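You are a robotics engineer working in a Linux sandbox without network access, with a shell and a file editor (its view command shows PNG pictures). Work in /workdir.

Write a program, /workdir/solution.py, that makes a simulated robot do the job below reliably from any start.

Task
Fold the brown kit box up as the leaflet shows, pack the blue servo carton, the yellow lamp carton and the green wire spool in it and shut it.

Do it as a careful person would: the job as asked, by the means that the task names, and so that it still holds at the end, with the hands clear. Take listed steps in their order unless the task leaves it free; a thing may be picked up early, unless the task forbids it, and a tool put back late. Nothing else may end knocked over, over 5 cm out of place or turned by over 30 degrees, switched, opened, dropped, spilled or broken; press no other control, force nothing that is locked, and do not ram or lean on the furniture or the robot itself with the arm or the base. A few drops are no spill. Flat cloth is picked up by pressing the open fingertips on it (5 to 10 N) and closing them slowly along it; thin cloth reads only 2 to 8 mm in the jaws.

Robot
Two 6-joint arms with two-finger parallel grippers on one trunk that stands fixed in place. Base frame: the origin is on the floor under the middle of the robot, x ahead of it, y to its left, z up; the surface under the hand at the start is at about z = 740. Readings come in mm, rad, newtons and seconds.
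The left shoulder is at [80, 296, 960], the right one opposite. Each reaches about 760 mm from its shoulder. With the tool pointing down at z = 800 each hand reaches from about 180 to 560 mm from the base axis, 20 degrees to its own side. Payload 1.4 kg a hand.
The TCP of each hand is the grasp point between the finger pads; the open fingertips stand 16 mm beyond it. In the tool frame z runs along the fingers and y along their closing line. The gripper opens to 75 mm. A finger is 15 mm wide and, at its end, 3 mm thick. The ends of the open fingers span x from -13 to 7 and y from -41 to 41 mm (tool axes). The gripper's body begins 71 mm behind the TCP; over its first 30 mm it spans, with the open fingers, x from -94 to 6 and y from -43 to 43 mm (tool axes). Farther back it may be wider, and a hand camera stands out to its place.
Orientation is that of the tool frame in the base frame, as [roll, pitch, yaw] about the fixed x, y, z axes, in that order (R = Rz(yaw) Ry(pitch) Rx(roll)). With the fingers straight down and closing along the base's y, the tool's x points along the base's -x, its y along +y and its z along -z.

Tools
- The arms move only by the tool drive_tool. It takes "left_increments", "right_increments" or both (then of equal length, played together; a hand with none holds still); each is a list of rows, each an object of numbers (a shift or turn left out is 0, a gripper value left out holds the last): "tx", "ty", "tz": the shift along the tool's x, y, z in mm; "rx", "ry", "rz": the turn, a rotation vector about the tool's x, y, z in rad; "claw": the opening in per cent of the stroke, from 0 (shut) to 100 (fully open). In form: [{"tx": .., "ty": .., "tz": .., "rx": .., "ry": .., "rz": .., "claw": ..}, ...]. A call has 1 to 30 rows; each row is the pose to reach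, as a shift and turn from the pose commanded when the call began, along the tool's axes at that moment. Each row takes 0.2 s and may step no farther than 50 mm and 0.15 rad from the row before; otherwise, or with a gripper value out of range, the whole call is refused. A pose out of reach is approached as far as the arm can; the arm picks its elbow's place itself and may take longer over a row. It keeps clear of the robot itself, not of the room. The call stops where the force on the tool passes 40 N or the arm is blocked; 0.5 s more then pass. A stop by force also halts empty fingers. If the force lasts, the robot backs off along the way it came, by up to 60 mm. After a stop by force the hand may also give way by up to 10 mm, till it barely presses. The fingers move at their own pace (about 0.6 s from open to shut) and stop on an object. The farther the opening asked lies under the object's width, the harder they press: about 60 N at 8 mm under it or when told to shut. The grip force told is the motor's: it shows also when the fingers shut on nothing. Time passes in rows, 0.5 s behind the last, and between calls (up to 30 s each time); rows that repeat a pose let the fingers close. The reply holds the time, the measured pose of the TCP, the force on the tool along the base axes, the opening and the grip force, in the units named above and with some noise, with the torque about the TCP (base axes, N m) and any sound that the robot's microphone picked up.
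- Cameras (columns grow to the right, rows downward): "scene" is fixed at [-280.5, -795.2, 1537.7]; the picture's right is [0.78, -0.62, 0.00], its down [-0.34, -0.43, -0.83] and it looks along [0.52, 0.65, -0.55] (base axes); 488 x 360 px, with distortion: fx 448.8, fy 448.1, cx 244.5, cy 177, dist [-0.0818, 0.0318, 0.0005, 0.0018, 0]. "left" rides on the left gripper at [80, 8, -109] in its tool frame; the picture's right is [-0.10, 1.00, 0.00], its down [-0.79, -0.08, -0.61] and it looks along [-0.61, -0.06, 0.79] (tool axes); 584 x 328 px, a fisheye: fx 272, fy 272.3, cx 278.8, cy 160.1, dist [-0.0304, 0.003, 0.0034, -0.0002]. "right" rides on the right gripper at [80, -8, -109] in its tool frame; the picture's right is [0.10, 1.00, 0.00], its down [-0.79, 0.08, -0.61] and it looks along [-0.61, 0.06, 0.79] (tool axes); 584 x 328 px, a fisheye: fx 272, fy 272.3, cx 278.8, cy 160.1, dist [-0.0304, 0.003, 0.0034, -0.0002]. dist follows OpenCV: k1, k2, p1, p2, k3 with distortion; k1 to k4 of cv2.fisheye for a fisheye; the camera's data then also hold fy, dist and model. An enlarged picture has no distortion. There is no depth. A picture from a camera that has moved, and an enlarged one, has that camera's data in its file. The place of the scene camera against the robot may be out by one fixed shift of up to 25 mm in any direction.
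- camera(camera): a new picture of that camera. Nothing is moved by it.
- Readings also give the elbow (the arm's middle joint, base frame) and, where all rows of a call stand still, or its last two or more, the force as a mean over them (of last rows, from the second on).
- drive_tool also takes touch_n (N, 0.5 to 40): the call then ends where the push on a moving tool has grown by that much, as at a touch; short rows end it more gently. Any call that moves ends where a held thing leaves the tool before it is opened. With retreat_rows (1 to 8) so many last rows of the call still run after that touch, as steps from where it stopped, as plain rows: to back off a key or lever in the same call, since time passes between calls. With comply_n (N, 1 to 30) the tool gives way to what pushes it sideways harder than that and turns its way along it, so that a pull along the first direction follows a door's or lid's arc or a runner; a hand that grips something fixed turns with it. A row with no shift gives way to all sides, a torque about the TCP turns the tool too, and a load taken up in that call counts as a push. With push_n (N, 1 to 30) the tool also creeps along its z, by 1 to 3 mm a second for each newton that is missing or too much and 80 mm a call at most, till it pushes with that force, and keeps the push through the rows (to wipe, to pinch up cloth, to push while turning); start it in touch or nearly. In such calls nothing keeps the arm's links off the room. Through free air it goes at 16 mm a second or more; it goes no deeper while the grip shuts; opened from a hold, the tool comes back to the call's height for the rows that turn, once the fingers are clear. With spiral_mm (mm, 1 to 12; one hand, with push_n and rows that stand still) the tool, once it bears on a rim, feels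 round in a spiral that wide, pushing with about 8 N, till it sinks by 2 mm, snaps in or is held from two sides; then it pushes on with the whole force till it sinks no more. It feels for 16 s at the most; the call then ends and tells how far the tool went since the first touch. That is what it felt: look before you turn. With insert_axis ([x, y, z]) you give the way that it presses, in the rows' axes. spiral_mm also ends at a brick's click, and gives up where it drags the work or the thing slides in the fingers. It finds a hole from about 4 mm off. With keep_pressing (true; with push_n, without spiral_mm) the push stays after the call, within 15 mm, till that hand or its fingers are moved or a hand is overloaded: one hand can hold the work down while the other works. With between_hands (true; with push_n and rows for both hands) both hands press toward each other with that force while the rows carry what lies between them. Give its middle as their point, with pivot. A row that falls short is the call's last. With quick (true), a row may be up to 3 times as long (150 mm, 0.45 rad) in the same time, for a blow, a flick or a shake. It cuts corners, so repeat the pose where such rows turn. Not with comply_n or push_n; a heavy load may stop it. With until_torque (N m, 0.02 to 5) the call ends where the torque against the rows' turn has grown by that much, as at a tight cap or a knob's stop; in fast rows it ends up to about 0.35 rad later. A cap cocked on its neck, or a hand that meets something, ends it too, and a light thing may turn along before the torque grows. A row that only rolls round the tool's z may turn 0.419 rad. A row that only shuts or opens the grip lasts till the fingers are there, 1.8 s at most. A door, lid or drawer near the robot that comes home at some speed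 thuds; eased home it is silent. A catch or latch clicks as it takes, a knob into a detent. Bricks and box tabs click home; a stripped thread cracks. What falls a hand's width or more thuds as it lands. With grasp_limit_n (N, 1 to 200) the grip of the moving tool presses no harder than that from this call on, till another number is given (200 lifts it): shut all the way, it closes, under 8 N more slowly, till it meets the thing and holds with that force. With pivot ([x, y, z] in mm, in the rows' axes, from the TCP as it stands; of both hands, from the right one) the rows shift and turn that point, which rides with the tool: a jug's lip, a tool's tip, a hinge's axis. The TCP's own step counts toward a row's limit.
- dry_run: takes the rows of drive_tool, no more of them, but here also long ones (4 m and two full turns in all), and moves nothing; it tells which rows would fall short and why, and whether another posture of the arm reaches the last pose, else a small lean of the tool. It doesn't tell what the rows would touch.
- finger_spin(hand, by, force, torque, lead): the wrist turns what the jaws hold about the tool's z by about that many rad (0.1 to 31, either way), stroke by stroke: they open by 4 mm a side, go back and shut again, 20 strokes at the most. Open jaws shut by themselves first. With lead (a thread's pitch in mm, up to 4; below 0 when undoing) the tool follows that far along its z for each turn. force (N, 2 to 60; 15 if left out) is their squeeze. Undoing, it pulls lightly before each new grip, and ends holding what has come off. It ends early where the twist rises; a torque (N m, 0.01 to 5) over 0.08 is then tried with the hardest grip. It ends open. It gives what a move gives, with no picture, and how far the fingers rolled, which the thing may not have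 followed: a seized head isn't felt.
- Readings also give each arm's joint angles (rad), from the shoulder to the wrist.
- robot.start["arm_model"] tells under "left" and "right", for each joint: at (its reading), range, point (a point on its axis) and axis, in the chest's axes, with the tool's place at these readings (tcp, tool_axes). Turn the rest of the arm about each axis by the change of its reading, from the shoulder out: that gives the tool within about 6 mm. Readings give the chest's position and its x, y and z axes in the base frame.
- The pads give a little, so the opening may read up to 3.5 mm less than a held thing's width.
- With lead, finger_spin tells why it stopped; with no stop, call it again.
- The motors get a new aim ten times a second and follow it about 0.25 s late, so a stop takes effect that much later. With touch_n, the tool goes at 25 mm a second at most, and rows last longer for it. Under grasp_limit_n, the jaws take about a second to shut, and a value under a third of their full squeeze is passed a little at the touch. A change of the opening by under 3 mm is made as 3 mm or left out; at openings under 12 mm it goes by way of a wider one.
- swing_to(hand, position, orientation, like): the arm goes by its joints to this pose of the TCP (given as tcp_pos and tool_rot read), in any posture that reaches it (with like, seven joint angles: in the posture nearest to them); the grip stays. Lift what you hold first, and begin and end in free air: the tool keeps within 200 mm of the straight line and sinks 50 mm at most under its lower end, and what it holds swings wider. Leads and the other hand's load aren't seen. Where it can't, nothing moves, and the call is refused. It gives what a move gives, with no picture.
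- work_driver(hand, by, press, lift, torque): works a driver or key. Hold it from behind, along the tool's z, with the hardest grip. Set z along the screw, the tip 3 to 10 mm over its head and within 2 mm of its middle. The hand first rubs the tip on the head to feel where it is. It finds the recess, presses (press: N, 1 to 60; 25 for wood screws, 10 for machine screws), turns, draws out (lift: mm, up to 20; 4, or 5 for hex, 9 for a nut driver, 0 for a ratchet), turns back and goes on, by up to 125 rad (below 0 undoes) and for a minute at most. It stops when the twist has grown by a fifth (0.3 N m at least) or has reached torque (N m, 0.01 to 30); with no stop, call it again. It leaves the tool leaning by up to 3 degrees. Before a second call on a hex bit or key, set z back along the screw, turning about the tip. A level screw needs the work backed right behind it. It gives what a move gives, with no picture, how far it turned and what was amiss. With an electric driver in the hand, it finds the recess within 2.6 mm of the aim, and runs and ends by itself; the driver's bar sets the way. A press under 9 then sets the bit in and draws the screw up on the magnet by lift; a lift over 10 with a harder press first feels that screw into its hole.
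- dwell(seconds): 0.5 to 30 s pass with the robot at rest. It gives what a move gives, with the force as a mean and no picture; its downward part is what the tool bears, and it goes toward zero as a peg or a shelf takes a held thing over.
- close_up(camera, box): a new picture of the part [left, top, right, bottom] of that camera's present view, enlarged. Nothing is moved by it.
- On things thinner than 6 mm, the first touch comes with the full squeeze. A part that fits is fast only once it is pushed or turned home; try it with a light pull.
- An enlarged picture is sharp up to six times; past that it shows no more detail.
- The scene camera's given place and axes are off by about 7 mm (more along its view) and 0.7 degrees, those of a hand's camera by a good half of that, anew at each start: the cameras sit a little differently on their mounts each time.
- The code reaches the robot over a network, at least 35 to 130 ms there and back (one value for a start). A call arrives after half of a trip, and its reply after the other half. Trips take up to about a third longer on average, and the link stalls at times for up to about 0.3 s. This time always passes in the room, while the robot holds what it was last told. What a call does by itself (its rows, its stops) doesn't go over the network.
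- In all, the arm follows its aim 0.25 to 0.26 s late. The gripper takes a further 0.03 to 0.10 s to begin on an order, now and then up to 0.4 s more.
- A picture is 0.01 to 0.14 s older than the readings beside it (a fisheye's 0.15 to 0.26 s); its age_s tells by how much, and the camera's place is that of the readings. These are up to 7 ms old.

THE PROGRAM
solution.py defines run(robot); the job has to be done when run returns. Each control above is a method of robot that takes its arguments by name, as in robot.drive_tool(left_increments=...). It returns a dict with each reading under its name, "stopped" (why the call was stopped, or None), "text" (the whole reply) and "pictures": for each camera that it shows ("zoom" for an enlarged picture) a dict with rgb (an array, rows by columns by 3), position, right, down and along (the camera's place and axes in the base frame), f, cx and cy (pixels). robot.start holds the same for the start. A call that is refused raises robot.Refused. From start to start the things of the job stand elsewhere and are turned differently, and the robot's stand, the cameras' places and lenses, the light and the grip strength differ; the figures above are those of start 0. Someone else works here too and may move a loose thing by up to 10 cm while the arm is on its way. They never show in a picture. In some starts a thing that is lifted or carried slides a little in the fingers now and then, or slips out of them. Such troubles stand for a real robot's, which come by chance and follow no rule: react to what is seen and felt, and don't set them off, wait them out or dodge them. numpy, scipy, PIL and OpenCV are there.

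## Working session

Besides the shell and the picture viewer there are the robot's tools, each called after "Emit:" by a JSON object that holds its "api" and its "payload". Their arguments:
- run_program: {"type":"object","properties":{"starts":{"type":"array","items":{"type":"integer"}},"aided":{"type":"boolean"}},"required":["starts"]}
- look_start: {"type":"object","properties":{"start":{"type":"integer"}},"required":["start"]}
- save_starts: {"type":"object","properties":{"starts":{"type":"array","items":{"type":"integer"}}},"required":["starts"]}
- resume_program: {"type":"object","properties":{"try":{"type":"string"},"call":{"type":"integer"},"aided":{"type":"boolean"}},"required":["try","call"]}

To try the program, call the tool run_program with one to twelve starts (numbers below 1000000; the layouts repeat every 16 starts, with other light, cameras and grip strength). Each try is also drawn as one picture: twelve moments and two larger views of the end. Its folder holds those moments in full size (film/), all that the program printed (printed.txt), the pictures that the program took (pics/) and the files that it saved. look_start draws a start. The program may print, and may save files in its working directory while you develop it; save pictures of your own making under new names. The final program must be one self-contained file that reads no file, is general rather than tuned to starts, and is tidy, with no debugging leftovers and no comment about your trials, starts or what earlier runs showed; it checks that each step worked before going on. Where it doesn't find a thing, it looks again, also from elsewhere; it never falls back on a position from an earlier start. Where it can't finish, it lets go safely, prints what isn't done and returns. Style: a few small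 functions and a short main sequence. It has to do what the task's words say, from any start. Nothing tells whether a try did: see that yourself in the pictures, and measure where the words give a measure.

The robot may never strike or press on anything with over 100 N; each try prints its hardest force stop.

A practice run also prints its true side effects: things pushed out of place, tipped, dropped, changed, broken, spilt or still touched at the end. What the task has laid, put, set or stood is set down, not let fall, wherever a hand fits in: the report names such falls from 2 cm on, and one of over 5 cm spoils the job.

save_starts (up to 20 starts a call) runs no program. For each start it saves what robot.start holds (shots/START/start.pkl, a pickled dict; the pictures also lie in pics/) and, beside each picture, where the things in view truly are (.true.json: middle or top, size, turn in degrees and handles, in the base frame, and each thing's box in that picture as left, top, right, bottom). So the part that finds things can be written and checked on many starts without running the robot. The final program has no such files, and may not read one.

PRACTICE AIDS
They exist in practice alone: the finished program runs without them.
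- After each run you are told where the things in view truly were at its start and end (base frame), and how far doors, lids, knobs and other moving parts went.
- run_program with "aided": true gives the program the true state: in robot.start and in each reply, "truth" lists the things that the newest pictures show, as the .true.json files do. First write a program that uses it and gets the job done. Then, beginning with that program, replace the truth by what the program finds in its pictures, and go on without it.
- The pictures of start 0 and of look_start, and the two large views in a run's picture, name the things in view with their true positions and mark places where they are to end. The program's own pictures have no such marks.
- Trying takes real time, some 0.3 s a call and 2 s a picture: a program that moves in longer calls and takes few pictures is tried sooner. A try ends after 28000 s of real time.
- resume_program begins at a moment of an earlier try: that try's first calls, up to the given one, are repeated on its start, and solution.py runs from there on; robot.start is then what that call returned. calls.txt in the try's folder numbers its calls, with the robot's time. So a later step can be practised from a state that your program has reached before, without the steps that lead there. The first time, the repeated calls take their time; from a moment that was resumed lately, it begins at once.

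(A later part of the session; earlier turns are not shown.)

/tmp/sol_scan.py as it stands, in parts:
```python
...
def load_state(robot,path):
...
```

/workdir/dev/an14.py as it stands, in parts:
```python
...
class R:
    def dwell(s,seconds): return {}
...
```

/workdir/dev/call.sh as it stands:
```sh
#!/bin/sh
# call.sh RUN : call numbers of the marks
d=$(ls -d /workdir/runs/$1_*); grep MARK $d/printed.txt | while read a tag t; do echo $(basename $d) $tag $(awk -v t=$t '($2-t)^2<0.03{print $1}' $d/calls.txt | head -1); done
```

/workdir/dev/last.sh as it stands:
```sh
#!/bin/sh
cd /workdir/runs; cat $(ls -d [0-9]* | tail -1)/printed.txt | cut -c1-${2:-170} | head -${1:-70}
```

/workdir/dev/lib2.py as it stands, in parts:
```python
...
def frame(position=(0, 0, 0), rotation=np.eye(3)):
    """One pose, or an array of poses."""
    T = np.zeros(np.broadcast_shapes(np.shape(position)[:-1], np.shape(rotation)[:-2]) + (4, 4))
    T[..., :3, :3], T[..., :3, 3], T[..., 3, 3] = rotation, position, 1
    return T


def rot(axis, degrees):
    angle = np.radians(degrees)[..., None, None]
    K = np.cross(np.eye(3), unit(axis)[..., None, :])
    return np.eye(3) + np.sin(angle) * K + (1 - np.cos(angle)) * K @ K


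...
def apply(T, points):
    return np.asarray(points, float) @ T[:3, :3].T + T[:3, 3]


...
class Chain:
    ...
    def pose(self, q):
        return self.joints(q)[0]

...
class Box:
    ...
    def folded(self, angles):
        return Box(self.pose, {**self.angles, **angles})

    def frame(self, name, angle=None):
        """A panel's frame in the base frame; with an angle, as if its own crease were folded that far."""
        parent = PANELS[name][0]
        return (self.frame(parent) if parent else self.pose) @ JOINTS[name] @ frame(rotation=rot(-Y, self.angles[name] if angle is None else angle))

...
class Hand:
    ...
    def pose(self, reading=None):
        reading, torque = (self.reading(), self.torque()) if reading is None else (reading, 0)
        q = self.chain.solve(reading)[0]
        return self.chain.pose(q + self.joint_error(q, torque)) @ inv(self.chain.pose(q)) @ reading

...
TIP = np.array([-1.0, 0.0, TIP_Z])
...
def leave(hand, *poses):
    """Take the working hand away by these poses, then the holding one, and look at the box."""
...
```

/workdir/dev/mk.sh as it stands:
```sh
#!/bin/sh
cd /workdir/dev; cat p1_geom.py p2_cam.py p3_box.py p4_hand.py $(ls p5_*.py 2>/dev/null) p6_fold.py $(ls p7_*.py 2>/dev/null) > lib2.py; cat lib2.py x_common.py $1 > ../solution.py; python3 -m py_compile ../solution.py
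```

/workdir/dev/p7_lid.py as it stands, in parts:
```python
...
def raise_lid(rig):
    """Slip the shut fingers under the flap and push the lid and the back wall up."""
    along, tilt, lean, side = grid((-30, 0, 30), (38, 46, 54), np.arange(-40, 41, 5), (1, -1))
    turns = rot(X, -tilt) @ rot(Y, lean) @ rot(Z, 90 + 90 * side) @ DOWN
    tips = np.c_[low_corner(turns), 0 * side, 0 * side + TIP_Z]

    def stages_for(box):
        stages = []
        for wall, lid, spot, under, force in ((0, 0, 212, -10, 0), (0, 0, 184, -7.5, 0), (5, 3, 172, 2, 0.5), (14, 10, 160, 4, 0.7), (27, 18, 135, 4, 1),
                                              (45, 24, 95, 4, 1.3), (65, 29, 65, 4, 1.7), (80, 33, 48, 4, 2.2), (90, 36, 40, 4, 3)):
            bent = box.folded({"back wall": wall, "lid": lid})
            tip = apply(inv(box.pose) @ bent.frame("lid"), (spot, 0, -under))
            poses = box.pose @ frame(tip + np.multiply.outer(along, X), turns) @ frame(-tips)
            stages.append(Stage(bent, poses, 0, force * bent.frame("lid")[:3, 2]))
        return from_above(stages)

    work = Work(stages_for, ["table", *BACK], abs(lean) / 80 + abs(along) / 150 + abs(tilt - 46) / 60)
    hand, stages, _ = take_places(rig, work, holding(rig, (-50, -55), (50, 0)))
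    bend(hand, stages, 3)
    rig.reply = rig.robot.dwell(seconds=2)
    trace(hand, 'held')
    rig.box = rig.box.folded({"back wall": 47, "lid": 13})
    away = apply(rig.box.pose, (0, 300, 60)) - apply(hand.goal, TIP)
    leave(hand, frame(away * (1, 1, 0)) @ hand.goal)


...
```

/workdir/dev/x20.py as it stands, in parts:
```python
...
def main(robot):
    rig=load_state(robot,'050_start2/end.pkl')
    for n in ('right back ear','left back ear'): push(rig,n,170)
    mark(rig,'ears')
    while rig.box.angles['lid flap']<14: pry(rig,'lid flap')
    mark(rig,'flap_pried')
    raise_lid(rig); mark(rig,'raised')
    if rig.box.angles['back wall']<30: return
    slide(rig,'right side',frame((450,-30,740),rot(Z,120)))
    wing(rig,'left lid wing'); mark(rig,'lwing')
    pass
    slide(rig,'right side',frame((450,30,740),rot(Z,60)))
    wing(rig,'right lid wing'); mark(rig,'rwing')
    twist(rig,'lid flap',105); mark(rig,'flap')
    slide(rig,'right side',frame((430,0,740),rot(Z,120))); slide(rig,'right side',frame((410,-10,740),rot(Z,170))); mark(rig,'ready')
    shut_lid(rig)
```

```bash
cd /workdir/dev; ./last.sh 130 220 | sed "s/'fw': .., 'wt': .., 'iw': .., //; s/'rs': .., 'rfe': ..,//; s/'ls': .., 'lfe': ..,//" | head -75; cat t21.out
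```

```text
team 0.35
hold left [ -2.9 -29.9   3.7] [-0.36, 0.2, -0.91]
work right [[0.87, -0.47, 0.17], [-0.0, -0.34, -0.94], [59.01, 105.57, 42.73]]
   [0. 0. 0.] [0. 0. 0.] lag[-2.1 -0.7  0.5] [ 0.  0. -0.]   
   [0. 0. 0.] [-0.1 -0.   0. ] lag[-1.  -0.5  0.8] [ 0.9  1.2 -0.4]   
   [ 0.1 -0.6 -0. ] [-0.2 -0.   0.2] lag[-1.5  0.9  0.3] [ 0.8  0.7 -0.4]   rbe100
   [ 0.9 -1.1 -0. ] [-0.2  0.2  0.4] lag[-3.3  1.1 -0.4] [ 0.6  1.1 -0.2]   rbe132
   [ 2.  -0.8 -0. ] [-0.5  0.4  0.4] lag[-9.  -0.7  0.4] [ 0.   0.2 -0.4]   rbe170
   [ 2.  -0.8 -0. ] [-1.   0.4  0.2] lag[-5.8  0.1 -0.5] [ 0.   0.1 -0.3]   rbe165
   [ 2.2 -0.4 -0. ] [-1.4  0.3 -0.1] lag[-2.3 -1.8  0.6] [ 0.1 -0.4 -0.5]   rbe172
   held   rbe172
-> { 'rbe': 100,  'lbe': 84}
team 0.32
hold left [ 30.5 -45.4   3.5] [-0.21, 0.35, -0.91]
work right [[0.98, 0.03, 0.17], [0.17, -0.3, -0.94], [-60.48, 106.79, 42.72]]
   [0. 0. 0.] [0. 0. 0.] lag[-0.  -2.6  0.8] [ 0. -0.  0.]   
   [0. 0. 0.] [ 0.  -0.2  0. ] lag[-0.7 -1.4  0.6] [0.2 0.4 0.2]   
   [-0.1 -0.6 -0. ] [-0.  -0.4  0.1] lag[0.7 0.7 0.8] [0.7 1.2 0.3]   lbe96
   [-0.9 -1.1 -0. ] [ 0.  -0.3  0.2] lag[ 7.3 -3.   0.8] [1.2 1.6 0.3]   lbe96
   [-0.9 -1.1 -0. ] [ 0.5 -0.6  0.2] lag[ 6.6 -3.   0.9] [1.3 1.4 0. ]   lbe96
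   [-2.  -0.8 -0. ] [ 1.  -0.9  0.2] lag[ 11.8 -13.    1. ] [0.7 0.3 0.2]   lbe103
   [-2.2 -0.4 -0. ] [ 1.8 -2.4 -0.2] lag[ 0.7 10.1 -6.2] [0.4 0.1 0.3]   lbe151
   [-2.2 -0.4 -0. ] [ 1.8 -1.6 -0.8] lag[ 2.3  9.  -5.7] [0.  0.1 0.3]   lbe153
   held   lbe153
-> { 'rbe': 100,  'lbe': 91}
MARK ears 972.0
   squeezed w67  
   tilted w27  lf6
pry lid flap right along 0.0 lean 0 side 1 tilt 42 -> {'lf': 6,  'rbe': 100,  'lbe': 90}
   squeezed w67  
   tilted w48  lf67
pry lid flap right along 0.0 lean 0 side 1 tilt 42 -> {'lf': 33,  'rbe': 100,  'lbe': 90}
MARK flap_pried 1011.6
team 0.53
hold left [-37.5 -13.5   3.5] [-0.21, 0.35, -0.91]
work right [[0.98, -0.12, -0.12], [-0.17, -0.71, -0.68], [-3.13, 354.08, 33.17]]
   [0. 0. 0.] [0. 0. 0.] lag[-1.4 -1.1  1.5] [ 1.7  1.3 -0.1]   
   [0. 0. 0.] [-0.1 -0.1  0.1] lag[-1.4 -0.4  0.9] [1.2 1.1 0.1]   
   [0. 0. 0.] [-0.3 -0.2  0.2] lag[ 0.7  0.  -0. ] [1.1 1.1 0.3]   
   [-0.  -0.1  0.5] [-0.2 -0.1  0.2] lag[-0.4 -4.  -0.3] [1.  1.1 0.2]   l2 lf42
   [-0.  -0.3  0.6] [-0.4 -0.8 -0.2] lag[ 1.4 -2.   0.6] [1.6 1.5 0. ]   bw11 l10 lf40
   [-0.  -0.7  0.7] [-0.3 -1.1 -0.2] lag[ 3.6 -4.3 -5.9] [1.4 1.6 0.1]   bw9 l40
   [-0.  -0.7  0.7] [-0.4 -2.4 -1.6] lag[ 0.9  2.7 -2.8] [1.3 1.6 0. ]   bw12 l38
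   [-0.  -1.2  0.5] [-0.3 -2.1 -1.9] lag[-1.9  3.9  1.5] [1.  1.7 0. ]   bw12 l62
   [-0.  -1.7 -0.1] [-0.2 -1.1 -1.2] lag[-1.6  2.   0.1] [0.9 1.7 0.1]   bw14 l92
   [-0.  -2.  -0.9] [-0.2 -0.6 -1. ] lag[-3.6  1.8  2.5] [ 1.1  1.7 -0. ]   bw12 l112
   [-0.  -2.4 -1.8] [-0.3 -0.  -0.4] lag[-3.8  1.4  3.4] [ 1.3  1.5 -0.1]   bw10 l123
   held   bw10 l123
-> {'bw': 2, 'l': 63, 'lf': 32,  'rbe': 100,  'lbe': 90}
MARK raised 1048.0
MARK end 1049.3
 370 -100  60:...  75:...  90:.0. 105:421 120:834 135:932 150:900
 370    0  60:...  75:...  90:... 105:.0. 120:722 135:933 150:901
 370  100  60:...  75:...  90:.0. 105:.0. 120:602 135:931 150:901
 420 -100  60:...  75:...  90:4.. 105:621 120:924 135:911 150:900
 420    0  60:4..  75:...  90:... 105:40. 120:811 135:932 150:900
 420  100  60:5..  75:4..  90:... 105:50. 120:700 135:900 150:900
 470 -100  60:...  75:...  90:4.. 105:701 120:921 135:900 150:9..
 470    0  60:5..  75:...  90:.0. 105:600 120:920 135:900 150:9.0
 470  100  60:5..  75:3..  90:... 105:60. 120:900 135:900 150:9..
```

```bash
cd /workdir/dev
./call.sh 052; python3 - <<'E'
s=open('p7_lid.py').read()
a=s.index("        for wall, lid, spot, under, force in ((0, 0, 212"); b=s.index("            bent = box.folded({\"back wall\": wall")
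s=s[:a]+'''        for wall, lid, spot, under, force in ((0, 0, 212, -10, 0), (0, 0, 184, -7.5, 0), (5, 3, 172, 2, 0.3), (10, 14, 160, 4, 0.5), (12, 30, 135, 4, 0.7),
                                              (12, 43, 90, 4, 0.7), (12, 52, 45, 4, 0.7), (14, 52, 8, 4, 1), (32, 40, 6, 4, 3), (52, 34, 6, 4, 4),
                                              (72, 32, 6, 4, 4.5), (91, 32, 6, 4, 6)):
'''+s[b:]
s=s.replace("(38, 46, 54), np.arange(-40, 41, 5)","(46, 52, 58), np.arange(-40, 41, 5)").replace("abs(tilt - 46) / 60)","abs(tilt - 55) / 40)")
s=s.replace("force * bent.frame(\"lid\")[:3, 2]))\n        return from_above","force * bent.frame(\"lid\", lid * (spot > 20))[:3, 2]))\n        return from_above")
s=s.replace('{"back wall": 47, "lid": 13}','{"back wall": 47, "lid": 22}').replace("rig.reply = rig.robot.dwell(seconds=2)","rig.reply = rig.robot.dwell(seconds=6)")
s=s.replace('''    away = apply(rig.box.pose, (0, 300, 60)) - apply(hand.goal, TIP)
    leave(hand, frame(away * (1, 1, 0)) @ hand.goal)''','''    leave(hand, frame(rig.box.pose[:3, :3] @ (0, 130, 10)) @ hand.goal)''')
open('p7_lid.py','w').write(s)
s=open('x20.py').read()
a=s.index("    rig=load_state"); b=s.index("    raise_lid(rig)")
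s=s[:a]+"    rig=load_state(robot,'052_start2/flap_pried.pkl')\n"+s[b:]
s=s.replace("frame((450,-30,740),rot(Z,120))","frame((430,-30,740),rot(Z,128))").replace("frame((450,30,740),rot(Z,60))","frame((430,30,740),rot(Z,52))")
open('x20.py','w').write(s)
E
./mk.sh x20.py; cat x20.py
```

```text
052_start2 ears 553
052_start2 flap_pried 571
052_start2 raised 594
052_start2 end 595
def wing(rig,name):
    for _ in range(4):
        if rig.box.angles[name]>=83: return
        for peak in (156,125,100,0):
            if set_of(peak)<rig.box.angles[name]+8 and peak<150: raise OutOfReach('no gain')
            try: twist(rig,name,peak); break
            except OutOfReach: print('cannot',peak)
def main(robot):
    rig=load_state(robot,'052_start2/flap_pried.pkl')
    raise_lid(rig); mark(rig,'raised')
    if rig.box.angles['back wall']<30: return
    slide(rig,'right side',frame((430,-30,740),rot(Z,128)))
    wing(rig,'left lid wing'); mark(rig,'lwing')
    pass
    slide(rig,'right side',frame((430,30,740),rot(Z,52)))
    wing(rig,'right lid wing'); mark(rig,'rwing')
    twist(rig,'lid flap',105); mark(rig,'flap')
    slide(rig,'right side',frame((430,0,740),rot(Z,120))); slide(rig,'right side',frame((410,-10,740),rot(Z,170))); mark(rig,'ready')
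    shut_lid(rig)
```

Emit:
{"api": "resume_program", "payload": {"try": "052_start2", "call": 571, "aided": true}}

```text
start 2: the program ran to its end; ended at 1180 s after 81 calls; force stops 0; side effects: none; picture: runs/053_start2/film.png
truly, at the start (base frame, mm): brown kit box middle [414.0, -106.0, 741.0], turned -162.0 degrees; blue servo carton middle [397.0, 198.0, 751.0], turned -97.0 degrees; brown kit box inside top [414.0, -108.0, 743.0], turned -162.0 degrees; yellow lamp carton middle [583.0, 174.0, 750.0], turned 151.0 degrees; green wire spool middle [484.0, 276.0, 751.0], turned 77.0 degrees; brown kit box right front ear middle [271.0, -38.0, 741.0], turned to -0.0 degrees (shut 90.0, open 0.0); brown kit box right side middle [303.0, -141.0, 741.0], turned to 0.0 degrees (shut 90.0, open 0.0); brown kit box front wall middle [382.0, -5.0, 741.0], turned to -0.0 degrees (shut 90.0, open 0.0); brown kit box wall top middle [374.0, 21.0, 741.0], turned to -0.0 degrees (shut 90.0, open 0.0); brown kit box inner wall middle [366.0, 47.0, 741.0], turned to 0.0 degrees (shut 90.0, open 0.0); brown kit box right back ear middle [335.0, -241.0, 741.0], turned to 0.0 degrees (shut 90.0, open 0.0); brown kit box back wall middle [446.0, -207.0, 741.0], turned to -0.0 degrees (shut 90.0, open 0.0); brown kit box left front ear middle [492.0, 31.0, 741.0], turned to -0.0 degrees (shut 90.0, open 0.0); brown kit box left side middle [524.0, -71.0, 741.0], turned to 0.0 degrees (shut 90.0, open 0.0); brown kit box right lid wing middle [376.0, -338.0, 741.0], turned to 0.0 degrees (shut 90.0, open 0.0); brown kit box left back ear middle [556.0, -172.0, 741.0], turned to 0.0 degrees (shut 90.0, open 0.0)
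truly, at the end (base frame, mm): brown kit box middle [433.0, 43.0, 741.0], turned 55.0 degrees; blue servo carton middle [403.0, 210.0, 751.0], turned -94.0 degrees; brown kit box inside top [432.0, 44.0, 743.0], turned 55.0 degrees; yellow lamp carton middle [583.0, 174.0, 750.0], turned 151.0 degrees; green wire spool middle [484.0, 276.0, 751.0], turned 77.0 degrees; brown kit box left front ear middle [461.0, -53.0, 766.0], turned to 89.6 degrees (shut 90.0, open 0.0); brown kit box wall top middle [497.0, -2.0, 790.0], turned to 88.0 degrees (shut 90.0, open 0.0); brown kit box left side middle [380.0, -32.0, 766.0], turned to 89.1 degrees (shut 90.0, open 0.0); brown kit box inner wall middle [494.0, 0.0, 766.0], turned to 91.1 degrees (shut 90.0, open 0.0); brown kit box front wall middle [500.0, -4.0, 766.0], turned to 89.4 degrees (shut 90.0, open 0.0); brown kit box right lid wing middle [374.0, 194.0, 853.0], turned to 85.9 degrees (shut 90.0, open 0.0); brown kit box lid flap middle [277.0, 154.0, 929.0], turned to 0.5 degrees (shut 90.0, open 0.0); brown kit box left back ear middle [332.0, 36.0, 766.0], turned to 89.9 degrees (shut 90.0, open 0.0); brown kit box lid middle [310.0, 131.0, 842.0], turned to 23.5 degrees (shut 90.0, open 0.0); brown kit box right side middle [486.0, 118.0, 766.0], turned to 89.5 degrees (shut 90.0, open 0.0); brown kit box back wall middle [352.0, 101.0, 757.0], turned to 41.1 degrees (shut 90.0, open 0.0)
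truly, parts that move: brown kit box right front ear turns from 90 (shut) to 0 (open) degrees: -0 at the start, -0 to 89.6 on the way, 89.6 at the end; brown kit box right side turns from 90 (shut) to 0 (open) degrees: 0 at the start, 0 to 89.5 on the way, 89.5 at the end; brown kit box front wall turns from 90 (shut) to 0 (open) degrees: -0 at the start, -0 to 89.4 on the way, 89.4 at the end; brown kit box wall top turns from 90 (shut) to 0 (open) degrees: -0 at the start, -0 to 88.1 on the way, 88 at the end; brown kit box inner wall turns from 90 (shut) to 0 (open) degrees: 0 at the start, 0 to 91.1 on the way, 91.1 at the end; brown kit box right back ear turns from 90 (shut) to 0 (open) degrees: 0 at the start, 0 to 171.7 on the way, 99.6 at the end; brown kit box back wall turns from 90 (shut) to 0 (open) degrees: -0 at the start, -0.1 to 88.8 on the way, 41.1 at the end; brown kit box left front ear turns from 90 (shut) to 0 (open) degrees: -0 at the start, -0 to 89.6 on the way, 89.6 at the end
 0.1]   
   [-0.  -0.   0.3] [-0.3 -0.3  0.1] lag[-0.1 -2.5  0.4] [-0.5 -0.7 -0. ]   l2 lf37
   [-0.  -0.2  0.5] [-0.4 -0.7 -0. ] lag[ 1.4 -2.8  1. ] [ 1.1  1.1 -0. ]   bw10 l10 lf38
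   [-0.  -0.5  0.5] [-0.3 -1.1 -0. ] lag[ 3.9 -6.9 -6.4] [ 1.1  1.4 -0. ]   bw3 l40
   [-0.  -0.6  0.4] [-0.6 -2.6 -1.3] lag[  0.8   6.3 -12.6] [ 0.6  1.  -0.2]   bw9 l52
   [-0.  -0.6  0.3] [-0.5 -1.8 -2.3] lag[-0.8 -1.4  5.7] [ 0.7  1.  -0.2]   bw8 l49
   [-0.  -0.2  1. ] [-0.4 -1.6 -1.5] lag[-0.7 -1.   0.7] [ 0.5  0.9 -0. ]   bw8 l48
   [-0.  -1.6  2.5] [-0.6 -1.9 -1.5] lag[-0.6 -3.1  1.9] [ 0.8  0.9 -0.2]   bw21 l40
   [-0.  -3.2  2.5] [-0.8 -2.5 -1.5] lag[-0.1  3.2 -4. ] [ 1.5  0.9 -0.5]   bw48 l39
   [-0.  -4.3  1.4] [-0.7 -2.  -1.8] lag[-0.6  7.9 -7.3] [ 1.4  1.  -0.2]   bw70 l37
   [-0.  -4.3  1.4] [-0.4 -0.4 -2.1] lag[-2.7  6.2 -4.6] [ 1.   1.1 -0.1]   bw70 l36
   [-0.  -6.  -0.1] [-0.4  0.8 -2.2] lag[-3.   1.9  1.9] [ 1.4  0.9 -0.4]   bw88 l19
   held   bw89 l18
-> {'fw': 89, 'wt': 88, 'iw': 91, 'bw': 43, 'l': 23, 'lf': 31, 'rs': 89, 'rfe': 90, 'rbe': 100, 'ls': 89, 'lfe': 90, 'lbe': 90}
MARK raised 1055.8
carry right side left 0.95 [ 8.8 10.8  0. ] [-1.  0.  0.] [89, 89, 89, 89, 89]
   pinched w2  
   carried w2  
-> {'fw': 89, 'wt': 88, 'iw': 91, 'bw': 43, 'l': 23, 'lf': 31, 'rs': 89, 'rfe': 90, 'rbe': 100, 'ls': 89, 'lfe': 90, 'lbe': 90} [425.4 -26.2] 129.0
team -0.72
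hold left [47.6 -9.9  2.8] [-0.18, 0.1, -0.98]
work right [[0.86, 0.22, 0.47], [0.52, -0.35, -0.78], [-121.47, 159.39, 128.0]]
   pinched [26.7  1.6 -0. ] [-0.5  0.9  0. ] [25.9  2.2  0.4] w2  
   held w2  bw38 l25 lf7 llw151
-> {'fw': 89, 'wt': 88, 'iw': 91, 'bw': 42, 'l': 23, 'lf': 19, 'rs': 89, 'rfe': 90, 'rbe': 100, 'ls': 89, 'lfe': 90, 'lbe': 90, 'llw': 86}
MARK lwing 1116.8
carry right side left 0.89 [  9.2 -10.3   0. ] [-1.  -0.2  0. ] [89, 89, 89, 89, 89]
   pinched w2  
   carried w2  
-> {'fw': 89, 'wt': 88, 'iw': 91, 'bw': 42, 'l': 23, 'lf': 19, 'rs': 90, 'rfe': 90, 'rbe': 100, 'ls': 89, 'lfe': 90, 'lbe': 90, 'llw': 86} [429.1  30.7] 53.0
team -0.73
hold right [-44.7 -42.1   3.4] [0.36, 0.2, -0.91]
work left [[-0.84, 0.23, 0.49], [-0.54, -0.36, -0.76], [118.59, 168.85, 142.02]]
   pinched [23.4 15.8 -0. ] [-0.5 -0.8  0. ] [22.7 14.5 -0.4] w2  
   held w2  bw40 lf-11 rlw154
-> {'fw': 89, 'wt': 88, 'iw': 91, 'bw': 41, 'l': 24, 'rs': 90, 'rfe': 90, 'rbe': 100, 'rlw': 86, 'ls': 89, 'lfe': 90, 'lbe': 90, 'llw': 86}
MARK rwing 1177.8
TROUBLE the work is out of reach of two hands
MARK end 1180.2
```

```bash
cd /workdir/dev; cat > lid.sh <<'E'
#!/bin/sh
./last.sh 400 260 | sed -E "s/'fw': [0-9]+, 'wt': [0-9]+, 'iw': [0-9]+, //; s/'[rl](s|fe)': [0-9]+,? ?//g; s/'//g; s/\[0\. 0\. 0\.\]/0/g" | cut -c1-150 | head -${1:-90}
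E
chmod +x lid.sh; ./lid.sh
```

```text
team 0.44
hold left [32.9 -0.9  3.3] [-0.11, 0.18, -0.98]
work right [[0.97, -0.22, -0.14], [-0.26, -0.82, -0.51], [-1.65, 356.42, 30.51]]
   0 0 lag[-1.2 -1.2  1. ] 0   
   0 [-0.2 -0.2  0. ] lag[ 0.1 -1.4  0.4] [0.3 0.5 0.1]   
   0 [-0.2 -0.4 -0. ] lag[-1.1  0.9  0.6] [-0.1  0.2  0.1]   
   [-0.  -0.   0.3] [-0.3 -0.3  0.1] lag[-0.1 -2.5  0.4] [-0.5 -0.7 -0. ]   l2 lf37
   [-0.  -0.2  0.5] [-0.4 -0.7 -0. ] lag[ 1.4 -2.8  1. ] [ 1.1  1.1 -0. ]   bw10 l10 lf38
   [-0.  -0.5  0.5] [-0.3 -1.1 -0. ] lag[ 3.9 -6.9 -6.4] [ 1.1  1.4 -0. ]   bw3 l40
   [-0.  -0.6  0.4] [-0.6 -2.6 -1.3] lag[  0.8   6.3 -12.6] [ 0.6  1.  -0.2]   bw9 l52
   [-0.  -0.6  0.3] [-0.5 -1.8 -2.3] lag[-0.8 -1.4  5.7] [ 0.7  1.  -0.2]   bw8 l49
   [-0.  -0.2  1. ] [-0.4 -1.6 -1.5] lag[-0.7 -1.   0.7] [ 0.5  0.9 -0. ]   bw8 l48
   [-0.  -1.6  2.5] [-0.6 -1.9 -1.5] lag[-0.6 -3.1  1.9] [ 0.8  0.9 -0.2]   bw21 l40
   [-0.  -3.2  2.5] [-0.8 -2.5 -1.5] lag[-0.1  3.2 -4. ] [ 1.5  0.9 -0.5]   bw48 l39
   [-0.  -4.3  1.4] [-0.7 -2.  -1.8] lag[-0.6  7.9 -7.3] [ 1.4  1.  -0.2]   bw70 l37
   [-0.  -4.3  1.4] [-0.4 -0.4 -2.1] lag[-2.7  6.2 -4.6] [ 1.   1.1 -0.1]   bw70 l36
   [-0.  -6.  -0.1] [-0.4  0.8 -2.2] lag[-3.   1.9  1.9] [ 1.4  0.9 -0.4]   bw88 l19
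   held   bw89 l18
-> {bw: 43, l: 23, lf: 31, rbe: 100, lbe: 90}
MARK raised 1055.8
carry right side left 0.95 [ 8.8 10.8  0. ] [-1.  0.  0.] [89, 89, 89, 89, 89]
   pinched w2  
   carried w2  
-> {bw: 43, l: 23, lf: 31, rbe: 100, lbe: 90} [425.4 -26.2] 129.0
team -0.72
hold left [47.6 -9.9  2.8] [-0.18, 0.1, -0.98]
work right [[0.86, 0.22, 0.47], [0.52, -0.35, -0.78], [-121.47, 159.39, 128.0]]
   pinched [26.7  1.6 -0. ] [-0.5  0.9  0. ] [25.9  2.2  0.4] w2  
   held w2  bw38 l25 lf7 llw151
-> {bw: 42, l: 23, lf: 19, rbe: 100, lbe: 90, llw: 86}
MARK lwing 1116.8
carry right side left 0.89 [  9.2 -10.3   0. ] [-1.  -0.2  0. ] [89, 89, 89, 89, 89]
   pinched w2  
   carried w2  
-> {bw: 42, l: 23, lf: 19, rbe: 100, lbe: 90, llw: 86} [429.1  30.7] 53.0
team -0.73
hold right [-44.7 -42.1   3.4] [0.36, 0.2, -0.91]
work left [[-0.84, 0.23, 0.49], [-0.54, -0.36, -0.76], [118.59, 168.85, 142.02]]
   pinched [23.4 15.8 -0. ] [-0.5 -0.8  0. ] [22.7 14.5 -0.4] w2  
   held w2  bw40 lf-11 rlw154
-> {bw: 41, l: 24, rbe: 100, rlw: 86, lbe: 90, llw: 86}
MARK rwing 1177.8
TROUBLE the work is out of reach of two hands
MARK end 1180.2
```

```bash
cd /workdir; ls; ls dev; wc -l dev/p*.py dev/x_common.py
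```

```text
__pycache__
an1.py
dev
geo0.py
mont.py
pics
rect0.py
runs
shots
solution.py
start0
v
an10.py
an11.py
an12.py
an13.py
an14.py
an15.py
an2.py
an3.py
an4.py
an5.py
an6.py
an7.py
an8.py
an9.py
build.sh
cal0.pkl
call.sh
fake.py
last.sh
layouts.py
lib.py
lib2.py
lid.sh
mk.sh
old_p4_hand.py
old_p6_048.py
old_p6_block.py
old_p6_pad.py
old_p6_pry.py
old_x_common.py
outline.pkl
p1_geom.py
p2_cam.py
p3_box.py
p3_tmp.py
p4_hand.py
p6_fold.py
p7_lid.py
t1.py
t10.py
t11.py
t12.py
t13.py
t14.py
t15.py
t16.py
t17.py
t18.py
t19.py
t2.py
t20.py
t21.out
t21.py
t3.py
t4.py
t5.py
t6.py
t7.py
t8.py
t9.py
tr.py
vis0.py
x1.py
x10.py
x11.py
x12.py
x13.py
x14.py
x15.py
x16.py
x17.py
x18.py
x19.py
x2.py
x20.py
x3.py
x4.py
x5.py
x6.py
x7.py
x8.py
x9.py
x_common.py
  167 dev/p1_geom.py
  107 dev/p2_cam.py
   66 dev/p3_box.py
   30 dev/p3_tmp.py
  225 dev/p4_hand.py
  295 dev/p6_fold.py
  124 dev/p7_lid.py
   62 dev/x_common.py
 1076 total
```

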